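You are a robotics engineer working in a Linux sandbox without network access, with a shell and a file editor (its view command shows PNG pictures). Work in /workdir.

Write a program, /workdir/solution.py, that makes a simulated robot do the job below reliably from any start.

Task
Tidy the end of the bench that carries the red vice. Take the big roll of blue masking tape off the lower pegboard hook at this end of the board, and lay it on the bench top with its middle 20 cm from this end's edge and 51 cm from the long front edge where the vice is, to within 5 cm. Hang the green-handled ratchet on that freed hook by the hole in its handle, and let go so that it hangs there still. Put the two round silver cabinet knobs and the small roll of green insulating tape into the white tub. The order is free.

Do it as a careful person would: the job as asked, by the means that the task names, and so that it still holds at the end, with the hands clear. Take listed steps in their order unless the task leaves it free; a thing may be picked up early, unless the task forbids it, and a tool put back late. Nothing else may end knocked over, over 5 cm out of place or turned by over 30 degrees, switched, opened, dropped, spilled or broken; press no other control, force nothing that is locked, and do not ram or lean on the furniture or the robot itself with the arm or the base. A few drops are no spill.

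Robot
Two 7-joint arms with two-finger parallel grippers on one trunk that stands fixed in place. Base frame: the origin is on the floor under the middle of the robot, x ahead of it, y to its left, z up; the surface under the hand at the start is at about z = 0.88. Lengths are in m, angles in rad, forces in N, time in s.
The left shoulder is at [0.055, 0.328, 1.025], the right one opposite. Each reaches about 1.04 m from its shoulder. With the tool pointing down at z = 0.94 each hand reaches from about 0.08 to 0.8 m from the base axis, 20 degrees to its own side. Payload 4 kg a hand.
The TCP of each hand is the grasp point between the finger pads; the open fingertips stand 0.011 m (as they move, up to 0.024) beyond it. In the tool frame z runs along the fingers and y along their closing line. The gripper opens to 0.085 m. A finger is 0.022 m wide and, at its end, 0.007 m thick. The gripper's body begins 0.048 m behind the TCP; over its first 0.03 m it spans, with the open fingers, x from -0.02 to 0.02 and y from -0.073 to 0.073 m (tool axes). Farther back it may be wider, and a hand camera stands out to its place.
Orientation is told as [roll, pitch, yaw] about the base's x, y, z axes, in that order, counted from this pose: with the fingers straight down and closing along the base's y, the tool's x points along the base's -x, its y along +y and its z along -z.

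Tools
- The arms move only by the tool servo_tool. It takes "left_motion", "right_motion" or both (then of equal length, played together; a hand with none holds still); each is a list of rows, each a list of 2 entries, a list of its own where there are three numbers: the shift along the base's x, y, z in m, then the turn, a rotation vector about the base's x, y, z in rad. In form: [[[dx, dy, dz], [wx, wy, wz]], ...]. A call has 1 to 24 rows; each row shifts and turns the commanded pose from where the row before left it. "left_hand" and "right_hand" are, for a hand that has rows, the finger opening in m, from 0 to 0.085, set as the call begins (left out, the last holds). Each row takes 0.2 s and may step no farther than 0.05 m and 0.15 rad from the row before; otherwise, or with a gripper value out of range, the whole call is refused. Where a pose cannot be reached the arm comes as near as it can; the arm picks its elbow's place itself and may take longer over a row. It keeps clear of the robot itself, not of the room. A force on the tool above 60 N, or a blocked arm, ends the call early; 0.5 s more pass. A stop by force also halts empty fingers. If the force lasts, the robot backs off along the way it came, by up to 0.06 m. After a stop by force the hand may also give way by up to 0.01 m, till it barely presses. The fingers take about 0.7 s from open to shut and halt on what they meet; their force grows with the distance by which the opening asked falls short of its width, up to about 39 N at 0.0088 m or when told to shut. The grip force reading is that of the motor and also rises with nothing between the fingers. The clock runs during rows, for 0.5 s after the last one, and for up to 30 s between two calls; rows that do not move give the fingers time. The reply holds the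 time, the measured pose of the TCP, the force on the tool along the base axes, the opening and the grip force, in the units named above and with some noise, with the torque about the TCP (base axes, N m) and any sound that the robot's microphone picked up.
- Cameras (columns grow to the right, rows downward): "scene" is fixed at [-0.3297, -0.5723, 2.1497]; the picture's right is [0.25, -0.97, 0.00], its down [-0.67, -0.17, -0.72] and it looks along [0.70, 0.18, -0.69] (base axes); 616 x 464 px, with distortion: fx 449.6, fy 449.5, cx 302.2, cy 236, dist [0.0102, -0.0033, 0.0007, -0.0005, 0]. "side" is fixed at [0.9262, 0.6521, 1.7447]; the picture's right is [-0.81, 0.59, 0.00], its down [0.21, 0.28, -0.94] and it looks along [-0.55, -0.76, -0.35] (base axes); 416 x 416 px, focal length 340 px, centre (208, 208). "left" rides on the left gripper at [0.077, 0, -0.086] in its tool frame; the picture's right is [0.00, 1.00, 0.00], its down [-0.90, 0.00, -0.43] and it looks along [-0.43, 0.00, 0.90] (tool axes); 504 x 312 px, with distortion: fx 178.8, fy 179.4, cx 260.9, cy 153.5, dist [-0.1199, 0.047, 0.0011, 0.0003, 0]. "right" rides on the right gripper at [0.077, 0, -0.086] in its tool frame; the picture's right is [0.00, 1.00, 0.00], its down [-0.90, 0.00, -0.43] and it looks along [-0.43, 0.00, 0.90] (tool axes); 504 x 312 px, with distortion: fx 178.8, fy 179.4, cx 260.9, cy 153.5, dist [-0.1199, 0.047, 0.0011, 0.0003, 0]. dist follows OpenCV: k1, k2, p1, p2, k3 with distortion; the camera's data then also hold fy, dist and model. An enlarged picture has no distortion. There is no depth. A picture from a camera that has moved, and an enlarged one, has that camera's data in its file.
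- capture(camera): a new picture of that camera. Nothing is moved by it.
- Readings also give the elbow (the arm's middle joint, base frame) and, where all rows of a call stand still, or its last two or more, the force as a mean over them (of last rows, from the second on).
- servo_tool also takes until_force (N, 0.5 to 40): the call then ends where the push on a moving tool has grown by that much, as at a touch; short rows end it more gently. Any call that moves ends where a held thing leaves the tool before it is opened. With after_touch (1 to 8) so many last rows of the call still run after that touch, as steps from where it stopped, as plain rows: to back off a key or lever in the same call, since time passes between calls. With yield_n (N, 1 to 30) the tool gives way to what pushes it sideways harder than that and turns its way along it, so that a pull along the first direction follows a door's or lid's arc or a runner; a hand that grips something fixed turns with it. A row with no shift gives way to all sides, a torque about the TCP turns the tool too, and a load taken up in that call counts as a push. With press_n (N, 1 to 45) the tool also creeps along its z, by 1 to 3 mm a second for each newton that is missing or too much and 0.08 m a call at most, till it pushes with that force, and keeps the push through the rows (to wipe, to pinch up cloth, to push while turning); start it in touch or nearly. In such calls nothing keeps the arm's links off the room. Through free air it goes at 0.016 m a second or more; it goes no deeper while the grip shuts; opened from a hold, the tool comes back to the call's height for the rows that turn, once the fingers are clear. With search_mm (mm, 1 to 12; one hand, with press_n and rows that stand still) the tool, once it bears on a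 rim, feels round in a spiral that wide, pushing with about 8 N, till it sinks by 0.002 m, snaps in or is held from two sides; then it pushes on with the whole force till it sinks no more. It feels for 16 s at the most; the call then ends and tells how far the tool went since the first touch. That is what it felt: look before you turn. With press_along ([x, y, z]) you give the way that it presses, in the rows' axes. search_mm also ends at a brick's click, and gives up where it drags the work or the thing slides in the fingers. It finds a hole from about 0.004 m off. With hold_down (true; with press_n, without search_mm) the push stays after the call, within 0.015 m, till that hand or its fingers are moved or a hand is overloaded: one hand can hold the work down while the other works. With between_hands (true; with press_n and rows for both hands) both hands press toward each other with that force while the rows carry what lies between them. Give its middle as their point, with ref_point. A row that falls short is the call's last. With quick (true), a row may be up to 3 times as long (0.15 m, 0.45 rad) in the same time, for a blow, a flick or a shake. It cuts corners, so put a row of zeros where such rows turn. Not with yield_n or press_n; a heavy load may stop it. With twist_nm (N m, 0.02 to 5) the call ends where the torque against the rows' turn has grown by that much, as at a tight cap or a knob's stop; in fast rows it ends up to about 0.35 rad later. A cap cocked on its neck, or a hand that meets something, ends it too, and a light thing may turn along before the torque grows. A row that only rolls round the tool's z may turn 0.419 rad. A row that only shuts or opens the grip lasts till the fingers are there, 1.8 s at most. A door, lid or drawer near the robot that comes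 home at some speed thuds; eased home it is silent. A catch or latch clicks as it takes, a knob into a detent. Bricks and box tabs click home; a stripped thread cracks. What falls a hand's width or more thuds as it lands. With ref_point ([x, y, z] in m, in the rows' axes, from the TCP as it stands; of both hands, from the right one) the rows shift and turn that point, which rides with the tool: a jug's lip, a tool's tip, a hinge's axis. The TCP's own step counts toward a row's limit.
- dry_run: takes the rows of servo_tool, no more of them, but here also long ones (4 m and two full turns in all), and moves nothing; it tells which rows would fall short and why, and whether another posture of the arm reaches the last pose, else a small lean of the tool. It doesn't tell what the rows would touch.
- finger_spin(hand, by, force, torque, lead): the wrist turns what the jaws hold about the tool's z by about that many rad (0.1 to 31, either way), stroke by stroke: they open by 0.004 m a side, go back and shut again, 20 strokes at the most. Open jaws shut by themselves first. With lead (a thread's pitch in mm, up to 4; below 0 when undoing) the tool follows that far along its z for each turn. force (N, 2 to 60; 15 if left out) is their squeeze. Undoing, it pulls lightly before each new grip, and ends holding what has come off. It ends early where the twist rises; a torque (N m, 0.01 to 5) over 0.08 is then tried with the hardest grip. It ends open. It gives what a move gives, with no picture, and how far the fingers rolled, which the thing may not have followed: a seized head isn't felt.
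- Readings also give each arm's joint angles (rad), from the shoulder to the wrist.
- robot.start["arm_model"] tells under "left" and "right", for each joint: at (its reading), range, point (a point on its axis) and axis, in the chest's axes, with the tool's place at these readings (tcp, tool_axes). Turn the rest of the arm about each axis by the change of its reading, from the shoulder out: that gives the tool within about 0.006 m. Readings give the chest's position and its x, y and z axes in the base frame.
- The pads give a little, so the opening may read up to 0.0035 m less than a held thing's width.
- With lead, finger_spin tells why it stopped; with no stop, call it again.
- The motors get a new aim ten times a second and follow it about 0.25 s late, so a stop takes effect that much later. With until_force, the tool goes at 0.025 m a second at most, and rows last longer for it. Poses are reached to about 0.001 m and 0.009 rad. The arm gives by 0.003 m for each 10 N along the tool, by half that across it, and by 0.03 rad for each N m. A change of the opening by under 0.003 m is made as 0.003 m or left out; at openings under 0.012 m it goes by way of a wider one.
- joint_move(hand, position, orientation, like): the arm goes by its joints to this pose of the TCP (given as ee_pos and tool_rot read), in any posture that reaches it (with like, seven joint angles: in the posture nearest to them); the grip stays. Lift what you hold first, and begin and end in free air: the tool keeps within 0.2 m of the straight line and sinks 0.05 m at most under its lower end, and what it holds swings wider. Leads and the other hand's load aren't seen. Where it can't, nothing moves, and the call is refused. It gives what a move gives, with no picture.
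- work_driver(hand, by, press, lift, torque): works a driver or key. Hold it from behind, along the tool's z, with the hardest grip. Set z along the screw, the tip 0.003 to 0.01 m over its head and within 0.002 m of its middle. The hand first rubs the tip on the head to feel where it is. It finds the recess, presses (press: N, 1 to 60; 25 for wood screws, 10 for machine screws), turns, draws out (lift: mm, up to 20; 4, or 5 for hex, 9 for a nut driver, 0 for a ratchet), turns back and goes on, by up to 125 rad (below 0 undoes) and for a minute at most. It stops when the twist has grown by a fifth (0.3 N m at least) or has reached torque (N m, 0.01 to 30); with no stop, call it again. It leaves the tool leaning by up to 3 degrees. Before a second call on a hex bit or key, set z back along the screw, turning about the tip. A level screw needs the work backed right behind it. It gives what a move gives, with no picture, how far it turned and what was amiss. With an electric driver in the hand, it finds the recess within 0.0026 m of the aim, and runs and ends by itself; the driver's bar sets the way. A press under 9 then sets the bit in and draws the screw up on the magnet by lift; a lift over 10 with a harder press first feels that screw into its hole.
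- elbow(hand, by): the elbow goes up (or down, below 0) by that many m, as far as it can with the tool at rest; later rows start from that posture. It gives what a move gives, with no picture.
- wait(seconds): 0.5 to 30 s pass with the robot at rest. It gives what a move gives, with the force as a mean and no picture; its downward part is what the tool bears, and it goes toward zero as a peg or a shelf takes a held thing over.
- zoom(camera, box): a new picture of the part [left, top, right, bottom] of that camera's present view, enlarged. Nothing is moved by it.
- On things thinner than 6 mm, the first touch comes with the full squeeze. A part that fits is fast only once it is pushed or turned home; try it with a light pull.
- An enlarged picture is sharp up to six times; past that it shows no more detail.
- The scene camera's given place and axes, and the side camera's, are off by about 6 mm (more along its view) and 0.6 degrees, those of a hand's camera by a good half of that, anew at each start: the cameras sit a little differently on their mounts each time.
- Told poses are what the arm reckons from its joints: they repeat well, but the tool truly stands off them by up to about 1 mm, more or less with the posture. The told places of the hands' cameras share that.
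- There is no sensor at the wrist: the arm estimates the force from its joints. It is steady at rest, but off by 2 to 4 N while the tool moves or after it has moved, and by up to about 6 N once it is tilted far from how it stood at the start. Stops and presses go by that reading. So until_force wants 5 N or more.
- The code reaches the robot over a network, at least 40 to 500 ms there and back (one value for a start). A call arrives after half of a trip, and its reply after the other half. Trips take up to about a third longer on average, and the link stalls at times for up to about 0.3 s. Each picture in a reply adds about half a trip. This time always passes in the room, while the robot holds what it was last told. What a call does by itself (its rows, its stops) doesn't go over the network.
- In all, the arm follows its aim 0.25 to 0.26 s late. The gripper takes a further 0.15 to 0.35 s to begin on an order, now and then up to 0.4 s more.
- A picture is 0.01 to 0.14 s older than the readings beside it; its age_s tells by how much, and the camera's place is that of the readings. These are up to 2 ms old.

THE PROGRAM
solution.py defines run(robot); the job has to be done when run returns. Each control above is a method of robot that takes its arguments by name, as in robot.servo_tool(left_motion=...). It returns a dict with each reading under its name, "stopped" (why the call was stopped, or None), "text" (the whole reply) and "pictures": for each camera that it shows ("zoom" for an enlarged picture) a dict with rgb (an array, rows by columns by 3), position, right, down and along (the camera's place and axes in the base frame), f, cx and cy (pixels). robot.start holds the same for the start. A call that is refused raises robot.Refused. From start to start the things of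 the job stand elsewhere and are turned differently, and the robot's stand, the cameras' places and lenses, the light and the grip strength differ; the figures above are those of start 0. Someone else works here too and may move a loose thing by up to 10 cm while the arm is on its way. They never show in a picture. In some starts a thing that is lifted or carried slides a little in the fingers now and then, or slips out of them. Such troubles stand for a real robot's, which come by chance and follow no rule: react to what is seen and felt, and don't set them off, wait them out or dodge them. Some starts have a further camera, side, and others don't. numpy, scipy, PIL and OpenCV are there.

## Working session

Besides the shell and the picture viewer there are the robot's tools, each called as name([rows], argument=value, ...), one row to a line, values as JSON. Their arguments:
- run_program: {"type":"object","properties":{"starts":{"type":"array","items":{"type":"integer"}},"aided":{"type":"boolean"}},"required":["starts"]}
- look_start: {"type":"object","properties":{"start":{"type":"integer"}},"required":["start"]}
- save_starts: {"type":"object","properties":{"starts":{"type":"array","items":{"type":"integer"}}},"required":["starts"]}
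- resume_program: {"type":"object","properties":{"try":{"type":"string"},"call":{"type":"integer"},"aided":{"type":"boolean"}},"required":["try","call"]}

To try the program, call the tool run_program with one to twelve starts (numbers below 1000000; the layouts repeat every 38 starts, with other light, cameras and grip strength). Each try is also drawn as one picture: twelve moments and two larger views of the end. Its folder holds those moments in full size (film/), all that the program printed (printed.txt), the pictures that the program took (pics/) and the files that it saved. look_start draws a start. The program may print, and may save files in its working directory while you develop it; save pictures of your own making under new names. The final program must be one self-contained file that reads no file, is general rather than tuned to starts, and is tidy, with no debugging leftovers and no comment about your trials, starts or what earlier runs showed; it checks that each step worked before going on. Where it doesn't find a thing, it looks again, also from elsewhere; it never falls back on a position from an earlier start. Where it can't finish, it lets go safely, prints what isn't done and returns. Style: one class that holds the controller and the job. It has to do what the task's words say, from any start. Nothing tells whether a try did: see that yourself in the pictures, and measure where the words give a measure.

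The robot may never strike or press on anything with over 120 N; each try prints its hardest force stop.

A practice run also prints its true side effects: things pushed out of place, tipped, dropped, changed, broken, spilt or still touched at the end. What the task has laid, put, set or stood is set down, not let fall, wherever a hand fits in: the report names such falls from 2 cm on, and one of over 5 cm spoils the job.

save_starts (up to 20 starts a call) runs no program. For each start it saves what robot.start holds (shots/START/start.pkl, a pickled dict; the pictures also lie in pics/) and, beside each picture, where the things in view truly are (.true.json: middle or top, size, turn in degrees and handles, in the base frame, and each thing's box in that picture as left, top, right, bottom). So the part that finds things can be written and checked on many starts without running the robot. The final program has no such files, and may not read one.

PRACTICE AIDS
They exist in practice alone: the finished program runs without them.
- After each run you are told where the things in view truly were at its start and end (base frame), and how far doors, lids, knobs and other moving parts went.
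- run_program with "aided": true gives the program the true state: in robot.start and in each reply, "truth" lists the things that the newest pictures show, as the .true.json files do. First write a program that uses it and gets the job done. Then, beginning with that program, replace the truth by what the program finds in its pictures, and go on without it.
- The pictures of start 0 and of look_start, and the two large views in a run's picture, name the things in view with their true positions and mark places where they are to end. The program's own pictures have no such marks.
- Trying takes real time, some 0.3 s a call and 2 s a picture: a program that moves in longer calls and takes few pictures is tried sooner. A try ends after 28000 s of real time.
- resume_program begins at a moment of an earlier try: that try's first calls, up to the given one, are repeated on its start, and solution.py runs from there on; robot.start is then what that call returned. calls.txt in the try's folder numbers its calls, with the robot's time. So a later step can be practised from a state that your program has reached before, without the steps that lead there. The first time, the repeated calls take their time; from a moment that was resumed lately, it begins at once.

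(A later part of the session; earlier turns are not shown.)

run_program(starts=[248,249,250,251,252,253,254,255,256,257,258,259])

```text
start 248: the program ran to its end; ended at 479 s after 186 calls; force stops 0; side effects: none; picture: runs/076_start248/film.png
truly, at the start (base frame, m): masking tape middle [0.402, -0.844, 1.591], turned -11.0 degrees; ratchet middle [0.306, -0.481, 0.896], turned 28.0 degrees; bottom right pegboard hook top [0.402, -0.811, 1.629], turned 180.0 degrees; insulating tape middle [0.436, -0.295, 0.889], turned 60.0 degrees; weighing tub inside top [0.584, -0.373, 0.883], turned 12.0 degrees; cabinet knob middle [0.559, -0.569, 0.892], turned -47.0 degrees; cabinet knob middle [0.222, -0.601, 0.892], turned -45.0 degrees; vice jaw middle [0.34, -0.147, 0.958], slid to 0.0 (shut 0.0, open 0.064); weighing tub middle [0.584, -0.373, 0.905], turned 12.0 degrees; vice screw handle middle [0.316, -0.057, 0.93], turned to 0.0 degrees (shut 0.0, open 3840.0); bench grinder wheels middle [0.77, -0.48, 1.005], turned to 0.0 degrees (shut 0.0, open 180.0)
truly, at the end (base frame, m): 
truly, parts that move: vice jaw slides from 0 (shut) to 64 (open) mm: 0 at the start, 0 to 0 on the way, 0 at the end; vice screw handle turns from 0 (shut) to 3840 (open) degrees: 0 at the start, 0 to 0 on the way, 0 at the end; bench grinder wheels turns from 0 (shut) to 180 (open) degrees: 0 at the start, 0 to 0 on the way, 0 at the end; bench grinder switch turns from -7 (shut) to 7 (open) degrees: -7 at the start, -7 to -7 on the way, -7 at the end
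Trouble: the tub is not where it was seen before.
The job is done.

start 249: the program ran to its end; ended at 332 s after 143 calls; force stops 0; side effects: none; picture: runs/076_start249/film.png
truly, at the start (base frame, m): masking tape middle [0.402, -0.794, 1.591], turned -11.0 degrees; ratchet middle [0.462, -0.505, 0.896], turned 22.0 degrees; bottom right pegboard hook top [0.402, -0.761, 1.629], turned 180.0 degrees; insulating tape middle [0.494, -0.165, 0.889], turned -46.0 degrees; weighing tub inside top [0.48, -0.358, 0.883], turned -27.0 degrees; cabinet knob middle [0.25, -0.402, 0.892], turned -26.0 degrees; cabinet knob middle [0.234, -0.581, 0.892], turned -162.0 degrees; weighing tub middle [0.48, -0.358, 0.905], turned -27.0 degrees; vice jaw middle [0.34, -0.097, 0.958], slid to 0.0 (shut 0.0, open 0.064); vice screw handle middle [0.316, -0.007, 0.93], turned to 0.0 degrees (shut 0.0, open 3840.0); bench grinder wheels middle [0.77, -0.43, 1.005], turned to 0.0 degrees (shut 0.0, open 180.0)
truly, at the end (base frame, m): 
truly, parts that move: vice jaw slides from 0 (shut) to 64 (open) mm: 0 at the start, 0 to 0 on the way, 0 at the end; vice screw handle turns from 0 (shut) to 3840 (open) degrees: 0 at the start, 0 to 0 on the way, 0 at the end; bench grinder wheels turns from 0 (shut) to 180 (open) degrees: 0 at the start, 0 to 0 on the way, 0 at the end; bench grinder switch turns from -7 (shut) to 7 (open) degrees: -7 at the start, -7 to -7 on the way, -7 at the end
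The job is done.

start 250: the program ran to its end; ended at 505 s after 201 calls; force stops 0; side effects: none; picture: runs/076_start250/film.png
truly, at the start (base frame, m): masking tape middle [0.402, -0.844, 1.591], turned -11.0 degrees; ratchet middle [0.433, -0.55, 0.896], turned -131.0 degrees; bottom right pegboard hook top [0.402, -0.811, 1.629], turned 180.0 degrees; insulating tape middle [0.504, -0.29, 0.889], turned -81.0 degrees; weighing tub inside top [0.64, -0.321, 0.883], turned 9.0 degrees; cabinet knob middle [0.549, -0.58, 0.892], turned 104.0 degrees; cabinet knob middle [0.228, -0.251, 0.892], turned 168.0 degrees; vice jaw middle [0.34, -0.147, 0.958], slid to 0.0 (shut 0.0, open 0.064); vice screw handle middle [0.316, -0.057, 0.93], turned to 0.0 degrees (shut 0.0, open 3840.0); weighing tub middle [0.64, -0.321, 0.905], turned 9.0 degrees; bench grinder wheels middle [0.77, -0.48, 1.005], turned to 0.0 degrees (shut 0.0, open 180.0)
truly, at the end (base frame, m): masking tape middle [0.399, -0.669, 0.892], turned -74.0 degrees; ratchet middle [0.389, -0.718, 1.573], turned 91.0 degrees; bottom right pegboard hook top [0.402, -0.811, 1.629], turned 180.0 degrees; insulating tape middle [0.618, -0.339, 0.893], turned 80.0 degrees; weighing tub inside top [0.64, -0.321, 0.883], turned 9.0 degrees; cabinet knob middle [0.656, -0.289, 0.896], turned -30.0 degrees; cabinet knob middle [0.675, -0.326, 0.896], turned -150.0 degrees; vice jaw middle [0.34, -0.147, 0.958], slid to 0.0 (shut 0.0, open 0.064); weighing tub middle [0.64, -0.321, 0.905], turned 9.0 degrees; bench grinder wheels middle [0.77, -0.48, 1.005], turned to 0.0 degrees (shut 0.0, open 180.0); vice screw handle middle [0.316, -0.057, 0.93], turned to 0.0 degrees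 (shut 0.0, open 3840.0); bench grinder switch middle [0.77, -0.405, 0.908], turned to -7.0 degrees (shut -7.0, open 7.0)
truly, parts that move: vice jaw slides from 0 (shut) to 64 (open) mm: 0 at the start, 0 to 0 on the way, 0 at the end; vice screw handle turns from 0 (shut) to 3840 (open) degrees: 0 at the start, 0 to 0 on the way, 0 at the end; bench grinder wheels turns from 0 (shut) to 180 (open) degrees: 0 at the start, 0 to 0 on the way, 0 at the end; bench grinder switch turns from -7 (shut) to 7 (open) degrees: -7 at the start, -7 to -7 on the way, -7 at the end
Trouble: the fingers did not shut on the knob.
Trouble: the ratchet slipped from the fingers.
The job is done.

start 251: the program ran to its end; ended at 1227 s after 540 calls; force stops 0; side effects: none; picture: runs/076_start251/film.png
truly, at the start (base frame, m): masking tape middle [0.402, -0.794, 1.591], turned -11.0 degrees; ratchet middle [0.381, -0.49, 0.896], turned 18.0 degrees; bottom right pegboard hook top [0.402, -0.761, 1.629], turned 180.0 degrees; insulating tape middle [0.444, -0.198, 0.889], turned 133.0 degrees; weighing tub inside top [0.467, -0.343, 0.883], turned 83.0 degrees; cabinet knob middle [0.283, -0.572, 0.892], turned -91.0 degrees; cabinet knob middle [0.238, -0.5, 0.892], turned 15.0 degrees; weighing tub middle [0.467, -0.343, 0.905], turned 83.0 degrees; vice jaw middle [0.34, -0.097, 0.958], slid to 0.0 (shut 0.0, open 0.064); vice screw handle middle [0.316, -0.007, 0.93], turned to 0.0 degrees (shut 0.0, open 3840.0); bench grinder wheels middle [0.77, -0.43, 1.005], turned to 0.0 degrees (shut 0.0, open 180.0)
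truly, at the end (base frame, m): 
truly, parts that move: vice jaw slides from 0 (shut) to 64 (open) mm: 0 at the start, 0 to 0 on the way, 0 at the end; vice screw handle turns from 0 (shut) to 3840 (open) degrees: 0 at the start, 0 to 0 on the way, 0 at the end; bench grinder wheels turns from 0 (shut) to 180 (open) degrees: 0 at the start, 0 to 0 on the way, 0 at the end; bench grinder switch turns from -7 (shut) to 7 (open) degrees: -7 at the start, -7 to -7 on the way, -7 at the end
Trouble: the knob slipped from the fingers.
Trouble: the fingers did not shut on the knob.
Trouble: the knob is not seen where it was set down.
Trouble: the knob is not found.
Trouble: the knob is not found.
Trouble: the knob is not found.
Trouble: the knob is not found.
Trouble: the knob is not found.
Not done: putting both knobs into the tub.

start 252: the program ran to its end; ended at 596 s after 211 calls; force stops 0; side effects: none; picture: runs/076_start252/film.png
truly, at the start (base frame, m): masking tape middle [0.352, -0.844, 1.591], turned -11.0 degrees; ratchet middle [0.47, -0.573, 0.896], turned -25.0 degrees; bottom right pegboard hook top [0.352, -0.811, 1.629], turned 180.0 degrees; insulating tape middle [0.386, -0.202, 0.889], turned -55.0 degrees; weighing tub inside top [0.58, -0.364, 0.883], turned 12.0 degrees; cabinet knob middle [0.371, -0.347, 0.892], turned 85.0 degrees; cabinet knob middle [0.279, -0.551, 0.892], turned -117.0 degrees; vice jaw middle [0.29, -0.147, 0.958], slid to 0.0 (shut 0.0, open 0.064); weighing tub middle [0.58, -0.364, 0.905], turned 12.0 degrees; vice screw handle middle [0.266, -0.057, 0.93], turned to 0.0 degrees (shut 0.0, open 3840.0); bench grinder wheels middle [0.72, -0.48, 1.005], turned to 0.0 degrees (shut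 0.0, open 180.0); bench grinder switch middle [0.72, -0.405, 0.908], turned to -7.0 degrees (shut -7.0, open 7.0)
truly, at the end (base frame, m): masking tape middle [0.349, -0.669, 0.892], turned -93.0 degrees; ratchet middle [0.34, -0.717, 1.573], turned 91.0 degrees; bottom right pegboard hook top [0.352, -0.811, 1.629], turned 180.0 degrees; insulating tape middle [0.603, -0.355, 0.893], turned 83.0 degrees; weighing tub inside top [0.577, -0.346, 0.883], turned 11.0 degrees; cabinet knob middle [0.569, -0.318, 0.896], turned -123.0 degrees; cabinet knob middle [0.538, -0.345, 0.896], turned -38.0 degrees; weighing tub middle [0.577, -0.346, 0.905], turned 11.0 degrees; vice jaw middle [0.29, -0.147, 0.958], slid to 0.0 (shut 0.0, open 0.064); bench grinder wheels middle [0.72, -0.48, 1.005], turned to 0.0 degrees (shut 0.0, open 180.0); bench grinder switch middle [0.72, -0.405, 0.908], turned to -7.0 degrees (shut -7.0, open 7.0); vice screw handle middle [0.266, -0.057, 0.93], turned to 0.0 degrees (shut 0.0, open 3840.0)
truly, parts that move: vice jaw slides from 0 (shut) to 64 (open) mm: 0 at the start, 0 to 0 on the way, 0 at the end; vice screw handle turns from 0 (shut) to 3840 (open) degrees: 0 at the start, 0 to 0 on the way, 0 at the end; bench grinder wheels turns from 0 (shut) to 180 (open) degrees: 0 at the start, 0 to 0 on the way, 0 at the end; bench grinder switch turns from -7 (shut) to 7 (open) degrees: -7 at the start, -7 to -7 on the way, -7 at the end
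Trouble: the tape slid in the fingers.
Trouble: the ratchet slipped from the fingers.
The job is done.

start 253: the program ran to its end; ended at 422 s after 173 calls; force stops 0; side effects: none; picture: runs/076_start253/film.png
truly, at the start (base frame, m): masking tape middle [0.402, -0.844, 1.591], turned -11.0 degrees; ratchet middle [0.414, -0.575, 0.896], turned 10.0 degrees; bottom right pegboard hook top [0.402, -0.811, 1.629], turned 180.0 degrees; insulating tape middle [0.695, -0.274, 0.889], turned 70.0 degrees; weighing tub inside top [0.541, -0.331, 0.883], turned -72.0 degrees; cabinet knob middle [0.245, -0.307, 0.892], turned -24.0 degrees; cabinet knob middle [0.236, -0.436, 0.892], turned 20.0 degrees; vice jaw middle [0.34, -0.147, 0.958], slid to 0.0 (shut 0.0, open 0.064); weighing tub middle [0.541, -0.331, 0.905], turned -72.0 degrees; vice screw handle middle [0.316, -0.057, 0.93], turned to 0.0 degrees (shut 0.0, open 3840.0); bench grinder wheels middle [0.77, -0.48, 1.005], turned to 0.0 degrees (shut 0.0, open 180.0)
truly, at the end (base frame, m): masking tape middle [0.398, -0.669, 0.892], turned -72.0 degrees; ratchet middle [0.39, -0.717, 1.573], turned 91.0 degrees; bottom right pegboard hook top [0.402, -0.811, 1.629], turned 180.0 degrees; insulating tape middle [0.536, -0.359, 0.893], turned 121.0 degrees; weighing tub inside top [0.541, -0.331, 0.883], turned -72.0 degrees; cabinet knob middle [0.563, -0.296, 0.896], turned -8.0 degrees; cabinet knob middle [0.525, -0.299, 0.896], turned 26.0 degrees; weighing tub middle [0.541, -0.331, 0.905], turned -72.0 degrees; vice jaw middle [0.34, -0.147, 0.958], slid to 0.0 (shut 0.0, open 0.064); bench grinder wheels middle [0.77, -0.48, 1.005], turned to 0.0 degrees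 (shut 0.0, open 180.0); vice screw handle middle [0.316, -0.057, 0.93], turned to 0.0 degrees (shut 0.0, open 3840.0); bench grinder switch middle [0.77, -0.405, 0.908], turned to -7.0 degrees (shut -7.0, open 7.0)
truly, parts that move: vice jaw slides from 0 (shut) to 64 (open) mm: 0 at the start, 0 to 0 on the way, 0 at the end; vice screw handle turns from 0 (shut) to 3840 (open) degrees: 0 at the start, 0 to 0 on the way, 0 at the end; bench grinder wheels turns from 0 (shut) to 180 (open) degrees: 0 at the start, 0 to 0 on the way, 0 at the end; bench grinder switch turns from -7 (shut) to 7 (open) degrees: -7 at the start, -7 to -7 on the way, -7 at the end
Trouble: the fingers did not shut on the ratchet.
The job is done.

start 254: the program ran to its end; ended at 393 s after 171 calls; force stops 0; side effects: none; picture: runs/076_start254/film.png
truly, at the start (base frame, m): masking tape middle [0.402, -0.794, 1.591], turned -11.0 degrees; ratchet middle [0.417, -0.534, 0.896], turned 163.0 degrees; bottom right pegboard hook top [0.402, -0.761, 1.629], turned 180.0 degrees; insulating tape middle [0.685, -0.329, 0.889], turned 80.0 degrees; weighing tub inside top [0.571, -0.234, 0.883], turned -80.0 degrees; cabinet knob middle [0.405, -0.422, 0.892], turned 58.0 degrees; cabinet knob middle [0.424, -0.254, 0.892], turned -28.0 degrees; vice jaw middle [0.34, -0.097, 0.958], slid to 0.0 (shut 0.0, open 0.064); weighing tub middle [0.571, -0.234, 0.905], turned -80.0 degrees; vice screw handle middle [0.316, -0.007, 0.93], turned to 0.0 degrees (shut 0.0, open 3840.0); bench grinder wheels middle [0.77, -0.43, 1.005], turned to 0.0 degrees (shut 0.0, open 180.0)
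truly, at the end (base frame, m): 
truly, parts that move: vice jaw slides from 0 (shut) to 64 (open) mm: 0 at the start, 0 to 0 on the way, 0 at the end; vice screw handle turns from 0 (shut) to 3840 (open) degrees: 0 at the start, 0 to 0 on the way, 0 at the end; bench grinder wheels turns from 0 (shut) to 180 (open) degrees: 0 at the start, 0 to 0 on the way, 0 at the end; bench grinder switch turns from -7 (shut) to 7 (open) degrees: -7 at the start, -7 to -7 on the way, -7 at the end
Trouble: the knob slipped from the fingers.
The job is done.

start 255: the program ran to its end; ended at 480 s after 200 calls; force stops 0; side effects: none; picture: runs/076_start255/film.png
truly, at the start (base frame, m): masking tape middle [0.402, -0.794, 1.591], turned -11.0 degrees; ratchet middle [0.306, -0.508, 0.896], turned -16.0 degrees; bottom right pegboard hook top [0.402, -0.761, 1.629], turned 180.0 degrees; insulating tape middle [0.557, -0.223, 0.889], turned -74.0 degrees; weighing tub inside top [0.435, -0.369, 0.883], turned 98.0 degrees; cabinet knob middle [0.443, -0.558, 0.892], turned 75.0 degrees; cabinet knob middle [0.244, -0.262, 0.892], turned 113.0 degrees; weighing tub middle [0.435, -0.369, 0.905], turned 98.0 degrees; vice jaw middle [0.34, -0.097, 0.958], slid to 0.0 (shut 0.0, open 0.064); vice screw handle middle [0.316, -0.007, 0.93], turned to 0.0 degrees (shut 0.0, open 3840.0); bench grinder wheels middle [0.77, -0.43, 1.005], turned to 0.0 degrees (shut 0.0, open 180.0)
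truly, at the end (base frame, m): masking tape middle [0.398, -0.621, 0.892], turned -75.0 degrees; ratchet middle [0.39, -0.667, 1.573], turned 90.0 degrees; bottom right pegboard hook top [0.402, -0.761, 1.629], turned 180.0 degrees; insulating tape middle [0.447, -0.341, 0.893], turned -67.0 degrees; weighing tub inside top [0.435, -0.369, 0.883], turned 98.0 degrees; cabinet knob middle [0.448, -0.405, 0.896], turned 44.0 degrees; cabinet knob middle [0.409, -0.393, 0.896], turned 118.0 degrees; weighing tub middle [0.435, -0.369, 0.905], turned 98.0 degrees; vice jaw middle [0.34, -0.097, 0.958], slid to 0.0 (shut 0.0, open 0.064); bench grinder wheels middle [0.77, -0.43, 1.005], turned to 0.0 degrees (shut 0.0, open 180.0); vice screw handle middle [0.316, -0.007, 0.93], turned to 0.0 degrees (shut 0.0, open 3840.0); bench grinder switch middle [0.77, -0.355, 0.908], turned to -7.0 degrees (shut -7.0, open 7.0)
truly, parts that move: vice jaw slides from 0 (shut) to 64 (open) mm: 0 at the start, 0 to 0 on the way, 0 at the end; vice screw handle turns from 0 (shut) to 3840 (open) degrees: 0 at the start, 0 to 0 on the way, 0 at the end; bench grinder wheels turns from 0 (shut) to 180 (open) degrees: 0 at the start, 0 to 0 on the way, 0 at the end; bench grinder switch turns from -7 (shut) to 7 (open) degrees: -7 at the start, -7 to -7 on the way, -7 at the end
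Trouble: the fingers did not shut on the ratchet.
Trouble: the ratchet slipped from the fingers.
The job is done.

start 256: the program ran to its end; ended at 349 s after 144 calls; force stops 0; side effects: none; picture: runs/076_start256/film.png
truly, at the start (base frame, m): masking tape middle [0.402, -0.794, 1.591], turned -11.0 degrees; ratchet middle [0.37, -0.518, 0.896], turned 0.0 degrees; bottom right pegboard hook top [0.402, -0.761, 1.629], turned 180.0 degrees; insulating tape middle [0.558, -0.161, 0.889], turned -79.0 degrees; weighing tub inside top [0.529, -0.307, 0.883], turned 108.0 degrees; cabinet knob middle [0.511, -0.545, 0.892], turned 0.0 degrees; cabinet knob middle [0.42, -0.463, 0.892], turned -168.0 degrees; weighing tub middle [0.529, -0.307, 0.905], turned 108.0 degrees; vice jaw middle [0.34, -0.097, 0.958], slid to 0.0 (shut 0.0, open 0.064); vice screw handle middle [0.316, -0.007, 0.93], turned to 0.0 degrees (shut 0.0, open 3840.0); bench grinder wheels middle [0.77, -0.43, 1.005], turned to 0.0 degrees (shut 0.0, open 180.0)
truly, at the end (base frame, m): 
truly, parts that move: vice jaw slides from 0 (shut) to 64 (open) mm: 0 at the start, 0 to 0 on the way, 0 at the end; vice screw handle turns from 0 (shut) to 3840 (open) degrees: 0 at the start, 0 to 0 on the way, 0 at the end; bench grinder wheels turns from 0 (shut) to 180 (open) degrees: 0 at the start, 0 to 0 on the way, 0 at the end; bench grinder switch turns from -7 (shut) to 7 (open) degrees: -7 at the start, -7 to -7 on the way, -7 at the end
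The job is done.

start 257: the program ran to its end; ended at 411 s after 146 calls; force stops 0; side effects: none; picture: runs/076_start257/film.png
truly, at the start (base frame, m): masking tape middle [0.402, -0.794, 1.591], turned -11.0 degrees; machine bench top top [1.4, -0.47, 0.88], turned 180.0 degrees; ratchet middle [0.38, -0.457, 0.896], turned 0.0 degrees; bottom right pegboard hook top [0.402, -0.761, 1.629], turned 180.0 degrees; insulating tape middle [0.656, -0.224, 0.889], turned 13.0 degrees; weighing tub inside top [0.523, -0.305, 0.883], turned -16.0 degrees; cabinet knob middle [0.23, -0.417, 0.892], turned 96.0 degrees; cabinet knob middle [0.368, -0.534, 0.892], turned 146.0 degrees; weighing tub middle [0.523, -0.305, 0.905], turned -16.0 degrees; vice jaw middle [0.34, -0.097, 0.958], slid to 0.0 (shut 0.0, open 0.064); vice screw handle middle [0.316, -0.007, 0.93], turned to 0.0 degrees (shut 0.0, open 3840.0); bench grinder wheels middle [0.77, -0.43, 1.005], turned to 0.0 degrees (shut 0.0, open 180.0)
truly, at the end (base frame, m): masking tape middle [0.399, -0.619, 0.892], turned -74.0 degrees; machine bench top top [1.4, -0.47, 0.88], turned 180.0 degrees; ratchet middle [0.39, -0.667, 1.573], turned 91.0 degrees; bottom right pegboard hook top [0.402, -0.761, 1.629], turned 180.0 degrees; insulating tape middle [0.496, -0.312, 0.893], turned -46.0 degrees; weighing tub inside top [0.523, -0.305, 0.883], turned -16.0 degrees; cabinet knob middle [0.53, -0.274, 0.896], turned 50.0 degrees; cabinet knob middle [0.559, -0.314, 0.896], turned 8.0 degrees; weighing tub middle [0.523, -0.305, 0.905], turned -16.0 degrees; vice jaw middle [0.34, -0.097, 0.958], slid to 0.0 (shut 0.0, open 0.064); bench grinder wheels middle [0.77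, -0.43, 1.005], turned to 0.0 degrees (shut 0.0, open 180.0); vice screw handle middle [0.316, -0.007, 0.93], turned to 0.0 degrees (shut 0.0, open 3840.0); bench grinder switch middle [0.77, -0.355, 0.908], turned to -7.0 degrees (shut -7.0, open 7.0)
truly, parts that move: vice jaw slides from 0 (shut) to 64 (open) mm: 0 at the start, 0 to 0 on the way, 0 at the end; vice screw handle turns from 0 (shut) to 3840 (open) degrees: 0 at the start, 0 to 0 on the way, 0 at the end; bench grinder wheels turns from 0 (shut) to 180 (open) degrees: 0 at the start, 0 to 0 on the way, 0 at the end; bench grinder switch turns from -7 (shut) to 7 (open) degrees: -7 at the start, -7 to -7 on the way, -7 at the end
The job is done.

start 258: the program ran to its end; ended at 474 s after 195 calls; force stops 0; side effects: none; picture: runs/076_start258/film.png
truly, at the start (base frame, m): masking tape middle [0.402, -0.794, 1.591], turned -11.0 degrees; ratchet middle [0.359, -0.478, 0.896], turned 40.0 degrees; bottom right pegboard hook top [0.402, -0.761, 1.629], turned 180.0 degrees; insulating tape middle [0.519, -0.224, 0.889], turned 87.0 degrees; weighing tub inside top [0.68, -0.271, 0.883], turned -25.0 degrees; cabinet knob middle [0.558, -0.407, 0.892], turned 66.0 degrees; cabinet knob middle [0.261, -0.26, 0.892], turned -169.0 degrees; vice jaw middle [0.34, -0.097, 0.958], slid to 0.0 (shut 0.0, open 0.064); vice screw handle middle [0.316, -0.007, 0.93], turned to 0.0 degrees (shut 0.0, open 3840.0); weighing tub middle [0.68, -0.271, 0.905], turned -25.0 degrees; bench grinder wheels middle [0.77, -0.43, 1.005], turned to 0.0 degrees (shut 0.0, open 180.0)
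truly, at the end (base frame, m): masking tape middle [0.396, -0.617, 0.892], turned -74.0 degrees; ratchet middle [0.388, -0.667, 1.573], turned 93.0 degrees; bottom right pegboard hook top [0.402, -0.761, 1.629], turned 180.0 degrees; insulating tape middle [0.698, -0.295, 0.893], turned -164.0 degrees; weighing tub inside top [0.68, -0.271, 0.883], turned -25.0 degrees; cabinet knob middle [0.657, -0.24, 0.896], turned 52.0 degrees; cabinet knob middle [0.691, -0.239, 0.896], turned -103.0 degrees; vice jaw middle [0.34, -0.097, 0.958], slid to 0.0 (shut 0.0, open 0.064); weighing tub middle [0.68, -0.271, 0.905], turned -25.0 degrees; bench grinder wheels middle [0.77, -0.43, 1.005], turned to 0.0 degrees (shut 0.0, open 180.0); vice screw handle middle [0.316, -0.007, 0.93], turned to 0.0 degrees (shut 0.0, open 3840.0); bench grinder switch middle [0.77, -0.355, 0.908], turned to -7.0 degrees (shut -7.0, open 7.0)
truly, parts that move: vice jaw slides from 0 (shut) to 64 (open) mm: 0 at the start, 0 to 0 on the way, 0 at the end; vice screw handle turns from 0 (shut) to 3840 (open) degrees: 0 at the start, 0 to 0 on the way, 0 at the end; bench grinder wheels turns from 0 (shut) to 180 (open) degrees: 0 at the start, 0 to 0 on the way, 0 at the end; bench grinder switch turns from -7 (shut) to 7 (open) degrees: -7 at the start, -7 to -7 on the way, -7 at the end
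Trouble: the knob slipped from the fingers.
The job is done.

start 259: the program ran to its end; ended at 442 s after 171 calls; force stops 0; side effects: none; picture: runs/076_start259/film.png
truly, at the start (base frame, m): masking tape middle [0.402, -0.844, 1.591], turned -11.0 degrees; ratchet middle [0.548, -0.624, 0.896], turned 61.0 degrees; bottom right pegboard hook top [0.402, -0.811, 1.629], turned 180.0 degrees; insulating tape middle [0.537, -0.219, 0.889], turned 162.0 degrees; weighing tub inside top [0.532, -0.355, 0.883], turned -20.0 degrees; cabinet knob middle [0.251, -0.311, 0.892], turned 169.0 degrees; cabinet knob middle [0.438, -0.549, 0.892], turned 155.0 degrees; vice jaw middle [0.34, -0.147, 0.958], slid to 0.0 (shut 0.0, open 0.064); weighing tub middle [0.532, -0.355, 0.905], turned -20.0 degrees; vice screw handle middle [0.316, -0.057, 0.93], turned to 0.0 degrees (shut 0.0, open 3840.0); bench grinder wheels middle [0.77, -0.48, 1.005], turned to 0.0 degrees (shut 0.0, open 180.0)
truly, at the end (base frame, m): 
truly, parts that move: vice jaw slides from 0 (shut) to 64 (open) mm: 0 at the start, 0 to 0 on the way, 0 at the end; vice screw handle turns from 0 (shut) to 3840 (open) degrees: 0 at the start, 0 to 0 on the way, 0 at the end; bench grinder wheels turns from 0 (shut) to 180 (open) degrees: 0 at the start, 0 to 0 on the way, 0 at the end; bench grinder switch turns from -7 (shut) to 7 (open) degrees: -7 at the start, -7 to -7 on the way, -7 at the end
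Trouble: the fingers did not shut on the knob.
The job is done.
```

```bash
cd /workdir; ls runs/076_start251; ls runs/076_start251/pics | wc -l; sed -n 1,130p runs/076_start251/calls.txt | cut -c1-150
```

```text
calls.txt
film
film.png
pics
printed.txt
solution.py
474
1 5.2 s joint_move
2 9.9 s servo_tool
3 10.0 s zoom
4 14.4 s servo_tool
5 14.5 s zoom
6 16.8 s servo_tool
7 16.8 s zoom
8 18.5 s servo_tool
9 18.6 s zoom
10 20.4 s servo_tool
11 20.4 s zoom
12 22.6 s servo_tool
13 22.7 s zoom
14 24.0 s servo_tool
15 24.1 s zoom
16 26.4 s servo_tool
17 26.5 s zoom
18 28.2 s servo_tool
19 28.3 s zoom
20 31.0 s servo_tool
21 31.1 s zoom
22 64.3 s servo_tool
23 64.5 s zoom
24 69.9 s servo_tool
25 71.3 s servo_tool
26 73.3 s servo_tool
27 79.2 s servo_tool
28 79.3 s zoom
29 84.9 s servo_tool
30 86.1 s servo_tool
31 88.0 s servo_tool
32 91.4 s servo_tool
33 91.8 s zoom
34 105.5 s servo_tool
35 105.6 s zoom
36 110.2 s servo_tool
37 111.5 s servo_tool
38 113.2 s servo_tool
39 117.4 s servo_tool
40 119.2 s servo_tool
41 121.6 s joint_move
42 126.6 s servo_tool
43 126.7 s zoom
44 131.5 s servo_tool
45 131.6 s zoom
46 133.5 s servo_tool
47 133.6 s zoom
48 135.6 s servo_tool
49 135.7 s zoom
50 137.7 s servo_tool
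51 137.8 s zoom
52 139.8 s servo_tool
53 139.9 s zoom
54 142.3 s servo_tool
55 142.4 s zoom
56 144.4 s servo_tool
57 144.5 s zoom
58 147.3 s servo_tool
59 147.4 s zoom
60 149.7 s servo_tool
61 149.8 s zoom
62 162.3 s servo_tool
63 162.4 s zoom
64 164.9 s servo_tool
65 165.0 s zoom
66 168.7 s servo_tool
67 168.8 s zoom
68 173.0 s servo_tool
69 173.1 s zoom
70 178.7 s servo_tool
71 178.8 s zoom
72 181.4 s servo_tool
73 181.5 s zoom
74 183.6 s servo_tool
75 183.6 s zoom
76 185.9 s servo_tool
77 186.0 s zoom
78 188.4 s servo_tool
79 188.5 s zoom
80 190.4 s servo_tool
81 190.5 s zoom
82 192.9 s servo_tool
83 193.0 s zoom
84 224.4 s servo_tool
85 224.5 s zoom
86 229.2 s servo_tool
87 230.4 s servo_tool
88 232.0 s servo_tool
89 233.8 s servo_tool
90 236.2 s servo_tool
91 239.5 s joint_move
92 244.5 s servo_tool
93 244.6 s zoom
94 249.5 s servo_tool
95 249.6 s zoom
96 251.4 s servo_tool
97 251.5 s zoom
98 253.6 s servo_tool
99 253.7 s zoom
100 255.7 s servo_tool
101 255.8 s zoom
102 258.4 s servo_tool
103 258.5 s zoom
104 260.1 s servo_tool
105 260.2 s zoom
106 262.2 s servo_tool
107 262.3 s zoom
108 265.1 s servo_tool
109 265.2 s zoom
110 267.5 s servo_tool
111 267.6 s zoom
112 279.5 s servo_tool
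113 279.6 s zoom
114 282.0 s servo_tool
115 282.1 s zoom
116 285.8 s servo_tool
117 285.9 s zoom
118 290.1 s servo_tool
119 290.2 s zoom
120 295.9 s servo_tool
121 296.0 s zoom
122 298.6 s servo_tool
123 298.7 s zoom
124 300.7 s servo_tool
125 300.8 s zoom
126 303.2 s servo_tool
127 303.3 s zoom
128 305.8 s servo_tool
129 305.9 s zoom
130 307.7 s servo_tool
```

View /workdir/runs/076_start251/film.png

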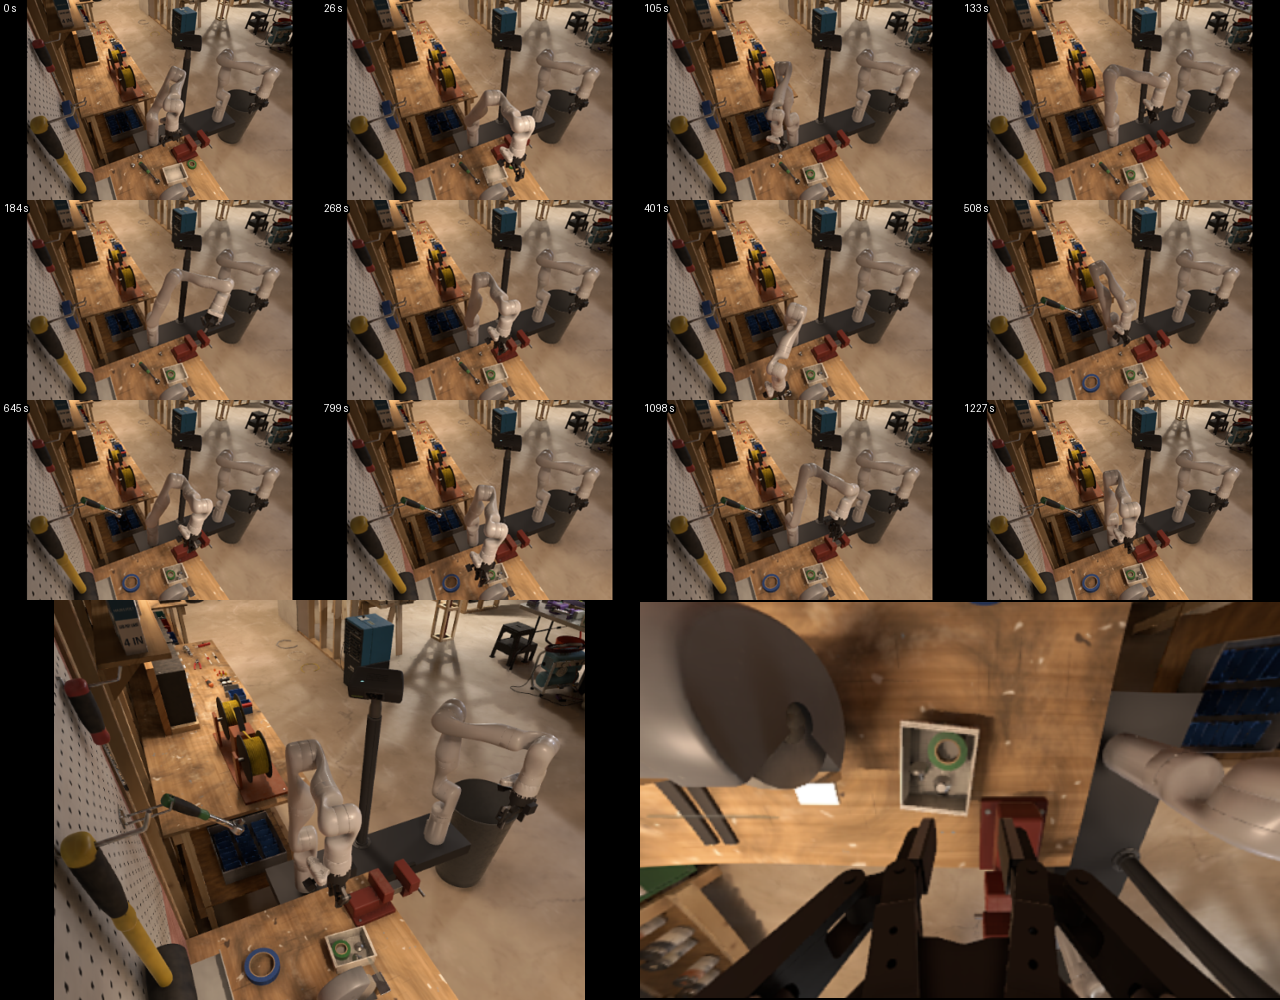

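```bash
cd /workdir; ls runs/076_start251/pics | grep png | tr '\n' ' ' | cut -c1-3000; cat runs/076_start251/pics/033*.json | head -40; cat tools.py
```

```text
000_left.png 000_right.png 000_scene.png 000_side.png 004_zoom.png 007_zoom.png 009_zoom.png 011_zoom.png 014_zoom.png 016_zoom.png 018_zoom.png 021_zoom.png 023_zoom.png 025_zoom.png 028_zoom.png 035_zoom.png 042_zoom.png 045_zoom.png 056_zoom.png 058_zoom.png 061_zoom.png 063_zoom.png 065_zoom.png 067_zoom.png 070_zoom.png 072_zoom.png 074_zoom.png 076_zoom.png 079_zoom.png 081_zoom.png 083_zoom.png 086_zoom.png 088_zoom.png 090_zoom.png 093_zoom.png 095_zoom.png 097_zoom.png 099_zoom.png 101_zoom.png 104_zoom.png 113_zoom.png 115_zoom.png 117_zoom.png 120_zoom.png 122_zoom.png 124_zoom.png 126_zoom.png 128_zoom.png 130_zoom.png 133_zoom.png 135_zoom.png 138_zoom.png 140_zoom.png 142_zoom.png 144_zoom.png 147_zoom.png 149_zoom.png 151_zoom.png 153_zoom.png 155_zoom.png 157_zoom.png 160_zoom.png 165_zoom.png 171_zoom.png 175_zoom.png 184_zoom.png 188_zoom.png 190_zoom.png 192_zoom.png 202_zoom.png 207_zoom.png 212_zoom.png 214_zoom.png 216_zoom.png 217_zoom.png 220_zoom.png 225_zoom.png 230_zoom.png 232_zoom.png 237_zoom.png 239_zoom.png 242_zoom.png 247_zoom.png 252_zoom.png 255_zoom.png 257_zoom.png 259_zoom.png 263_zoom.png 265_zoom.png 267_zoom.png 269_zoom.png 272_zoom.png 274_zoom.png 276_zoom.png 278_zoom.png 280_zoom.png 282_zoom.png 284_zoom.png 286_zoom.png 289_zoom.png 291_zoom.png 293_zoom.png 295_zoom.png 297_zoom.png 299_zoom.png 301_zoom.png 303_zoom.png 305_zoom.png 308_zoom.png 310_zoom.png 312_zoom.png 314_zoom.png 318_zoom.png 320_zoom.png 322_zoom.png 324_zoom.png 327_zoom.png 329_zoom.png 331_zoom.png 333_zoom.png 335_zoom.png 337_zoom.png 339_zoom.png 341_zoom.png 343_zoom.png 345_zoom.png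 348_zoom.png 350_zoom.png 352_zoom.png 354_zoom.png 356_zoom.png 358_zoom.png 360_zoom.png 363_zoom.png 365_zoom.png 367_zoom.png 369_zoom.png 373_zoom.png 375_zoom.png 377_zoom.png 379_zoom.png 381_zoom.png 383_zoom.png 386_zoom.png 388_zoom.png 390_zoom.png 392_zoom.png 394_zoom.png 396_zoom.png 398_zoom.png 400_zoom.png 402_zoom.png 404_zoom.png 406_zoom.png 409_zoom.png 411_zoom.png 413_zoom.png 415_zoom.png 417_zoom.png 419_zoom.png 421_zoom.png 423_zoom.png 428_zoom.png 430_zoom.png 432_zoom.png 434_zoom.png 436_zoom.png 438_zoom.png 440_zoom.png 442_zoom.png 444_zoom.png 446_zoom.png 448_zoom.png 450_zoom.png 453_zoom.png 455_zoom.png 457_zoom.png 459_zoom.png 461_zoom.png 463_zoom.png 465_zoom.png 467_zoom.png 469_zoom.png 471_zoom.png 473_zoom.png 476_zoom.png 478_zoom.png 482_zoom.png 484_zoom.png 486_zoom.png 488_zoom.png 490_zoom.png 492_zoom.png 494_zoom.png 496_zoom.png 498_zoom.png 500_zoom.png 503_zoom.png 505_zoom.png 507_zoom.png 509_zoom.png 511_zoom.png 513_zoom.png 515_zoom.png 517_zoom.png 519_zoom.png 521_zoom.png 523_zoom.png 525_zoom.png 528_zoom.png 530_zoom.png 532_zoom.png 536_zoom.png 538_zoom.png 540_zoom.png 542_zoom.png 544_zoom.png 546_zoom.png 548_zoom.png 550_zoom.png 552_zoom.png 554_zoom.png 556_zoom.png 559_zoom.png 561_zoom.png 563_zoom.png 565_zoom.png 567_zoom.png 569_zoom.png 571_zoom.png 573_zoom
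import numpy as np, cv2, glob, sys
def mos(L,n,size=None):
    if size: L=[cv2.resize(x,size,interpolation=cv2.INTER_AREA) for x in L]
    h=max(x.shape[0] for x in L); w=max(x.shape[1] for x in L)
    L=[np.pad(x,((0,h-x.shape[0]),(0,w-x.shape[1]),(0,0))) for x in L]
    while len(L)%n: L.append(np.zeros_like(L[0]))
    return np.vstack([np.hstack(L[i:i+n]) for i in range(0,len(L),n)])
def lab(f):
    im=cv2.imread(f); cv2.putText(im,f.split('/')[-1][:-4],(3,14),0,0.45,(0,255,255),1); return im
if __name__=='__main__':
    out,n=sys.argv[1],int(sys.argv[2])
    cv2.imwrite(out,mos([lab(f) for f in sys.argv[3:]],n))
import json
def load(f):
    f=f.replace('.png','').replace('.json','')
    p=json.load(open(f+'.json'))
    for k in ('position','right','down','along','dist'):
        if k in p: p[k]=np.array(p[k],float)
    p['rgb']=cv2.imread(f+'.png')[...,::-1].copy(); return p
def tri(obs):
    from lib import ray,unit,proj
    A=np.zeros((3,3)); b=np.zeros(3)
    for p,uv in obs:
        d=unit(ray(p,uv)); M=np.eye(3)-np.outer(d,d); A+=M; b+=M@p['position']
    X=np.linalg.solve(A,b); return X,[np.round(proj(p,X)-uv,1) for p,uv in obs]
def rect(p,O,e1,e2,r1,r2,res,grid=None,gamma=0.7):
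    from lib import proj
    a=np.arange(r1[0],r1[1],res); b=np.arange(r2[0],r2[1],res)
    X=np.asarray(O)+a[None,:,None]*np.asarray(e1)+b[:,None,None]*np.asarray(e2)
    uv=proj(p,X).astype('float32'); im=cv2.remap(p['rgb'][...,::-1].copy(),uv[...,0],uv[...,1],cv2.INTER_LINEAR)
    im=(255*(im/255.)**gamma).astype('uint8')
    if grid:
        for v in np.arange(np.ceil(r2[0]/grid)*grid,r2[1],grid):
            y=int(round((v-r2[0])/res)); im[min(y,len(b)-1),::3]=(0,255,255); cv2.putText(im,'%d'%round(v*1000),(0,y),0,0.35,(0,255,255))
        for v in np.arange(np.ceil(r1[0]/grid)*grid,r1[1],grid):
            x=int(round((v-r1[0])/res)); im[::3,min(x,len(a)-1)]=(0,255,255); cv2.putText(im,'%d'%round(v*1000),(x,len(b)-3),0,0.35,(0,255,255))
    return imcat: 'runs/076_start251/pics/033*.json': No such file or directory
```

```bash
cd /workdir; P=runs/076_start251/pics; python3 tools.py tmp.png 3 $P/160_zoom.png $P/165_zoom.png $P/171_zoom.png $P/175_zoom.png $P/184_zoom.png $P/188_zoom.png $P/190_zoom.png $P/192_zoom.png $P/202_zoom.png $P/207_zoom.png $P/212_zoom.png $P/214_zoom.png; sed -n 130,200p runs/076_start251/calls.txt | tr '\n' ';'
```

```text
130 307.7 s servo_tool;131 307.8 s zoom;132 310.5 s servo_tool;133 310.6 s zoom;134 342.2 s servo_tool;135 342.3 s zoom;136 347.3 s servo_tool;137 348.9 s servo_tool;138 350.7 s servo_tool;139 354.8 s servo_tool;140 354.9 s zoom;141 360.2 s servo_tool;142 361.4 s servo_tool;143 363.2 s servo_tool;144 365.0 s servo_tool;145 365.1 s zoom;146 377.6 s servo_tool;147 379.8 s elbow;148 379.9 s zoom;149 385.3 s servo_tool;150 386.7 s servo_tool;151 388.5 s servo_tool;152 394.2 s servo_tool;153 399.2 s servo_tool;154 400.6 s servo_tool;155 402.6 s servo_tool;156 402.7 s zoom;157 406.1 s servo_tool;158 408.0 s joint_move;159 411.8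 s servo_tool;160 411.9 s zoom;161 413.3 s servo_tool;162 413.4 s zoom;163 414.9 s servo_tool;164 415.0 s zoom;165 418.0 s servo_tool;166 421.0 s servo_tool;167 423.1 s servo_tool;168 429.2 s servo_tool;169 434.0 s servo_tool;170 439.0 s servo_tool;171 440.2 s servo_tool;172 442.1 s servo_tool;173 442.2 s zoom;174 444.8 s servo_tool;175 446.0 s joint_move;176 448.8 s servo_tool;177 448.9 s zoom;178 454.3 s servo_tool;179 455.7 s servo_tool;180 457.5 s servo_tool;181 461.1 s servo_tool;182 461.2 s zoom;183 463.1 s servo_tool;184 463.1 s zoom;185 464.6 s servo_tool;186 464.7 s zoom;187 465.3 s zoom;188 466.7 s servo_tool;189 468.1 s servo_tool;190 468.2 s zoom;191 469.3 s servo_tool;192 470.1 s servo_tool;193 471.5 s servo_tool;194 471.6 s zoom;195 473.4 s servo_tool;196 475.1 s servo_tool;197 476.9 s servo_tool;198 477.7 s servo_tool;199 477.8 s zoom;200 482.6 s servo_tool;
```

View /workdir/tmp.png

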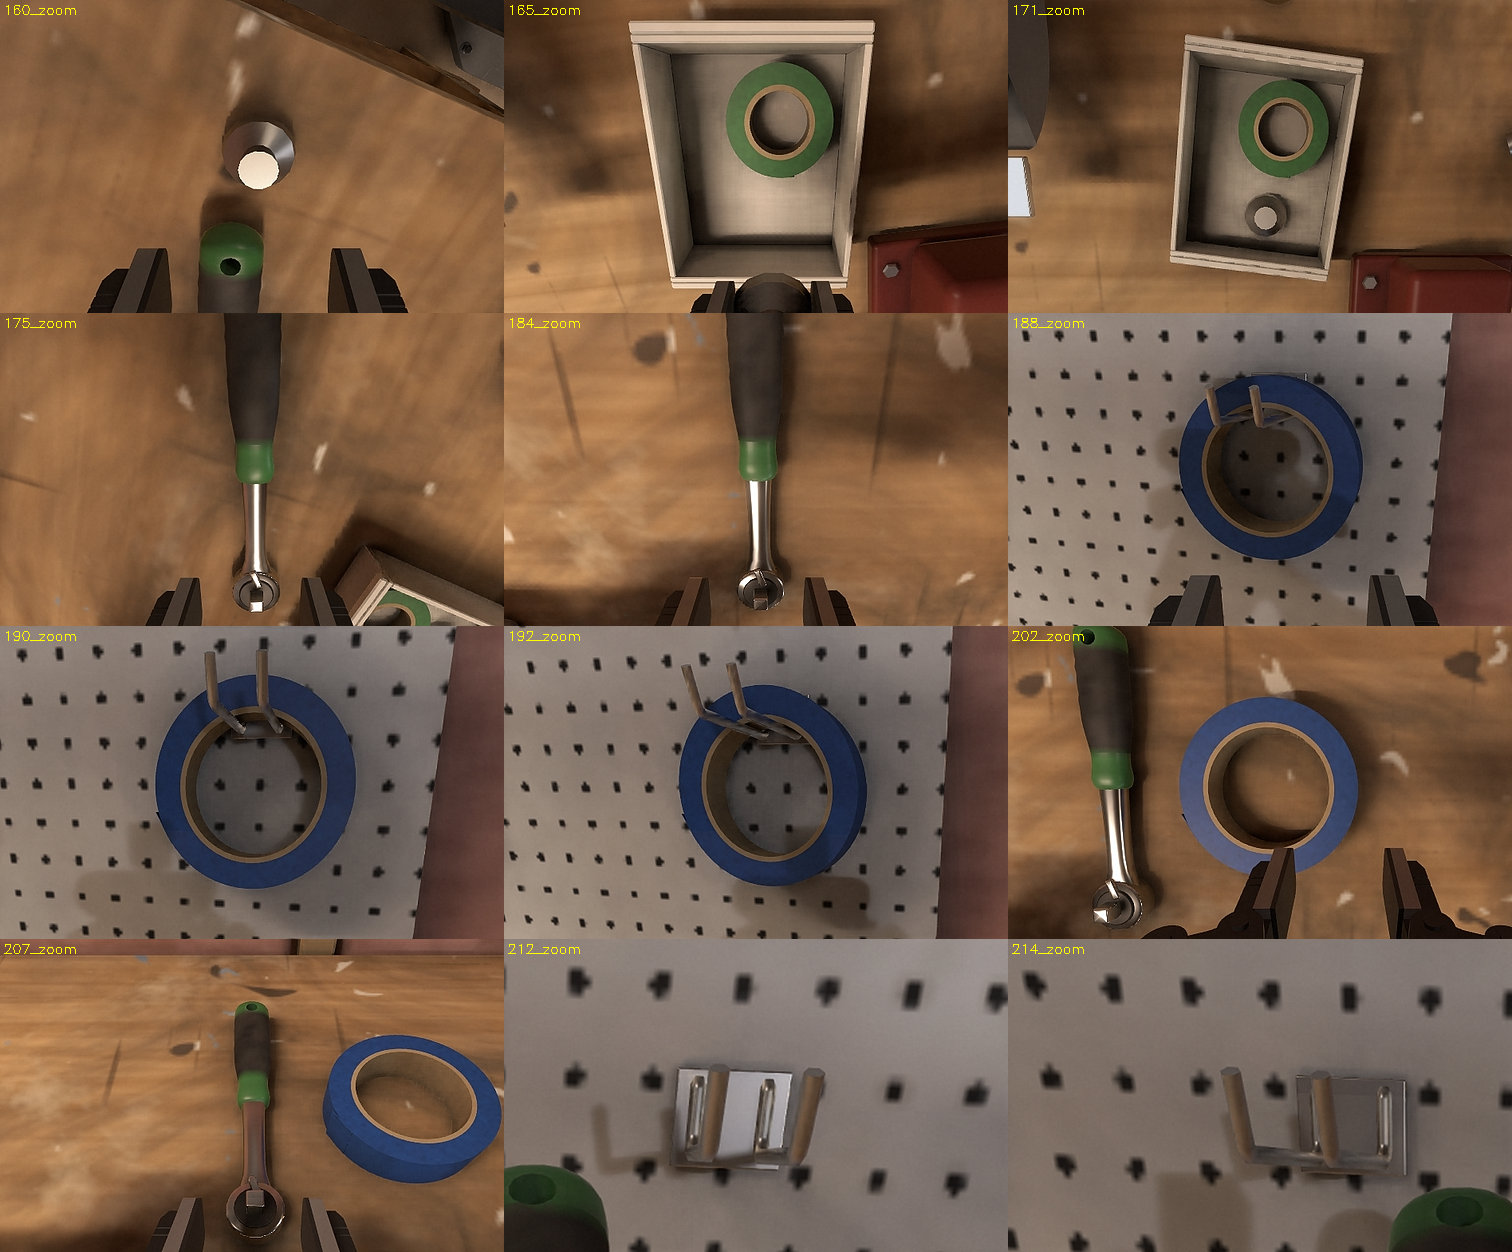

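```bash
cd /workdir; P=runs/076_start251/pics; python3 tools.py tmp.png 3 $P/239_zoom.png $P/242_zoom.png $P/247_zoom.png $P/252_zoom.png $P/255_zoom.png $P/257_zoom.png $P/259_zoom.png $P/284_zoom.png $P/286_zoom.png $P/289_zoom.png $P/291_zoom.png $P/293_zoom.png
```

```text
(no output)
```

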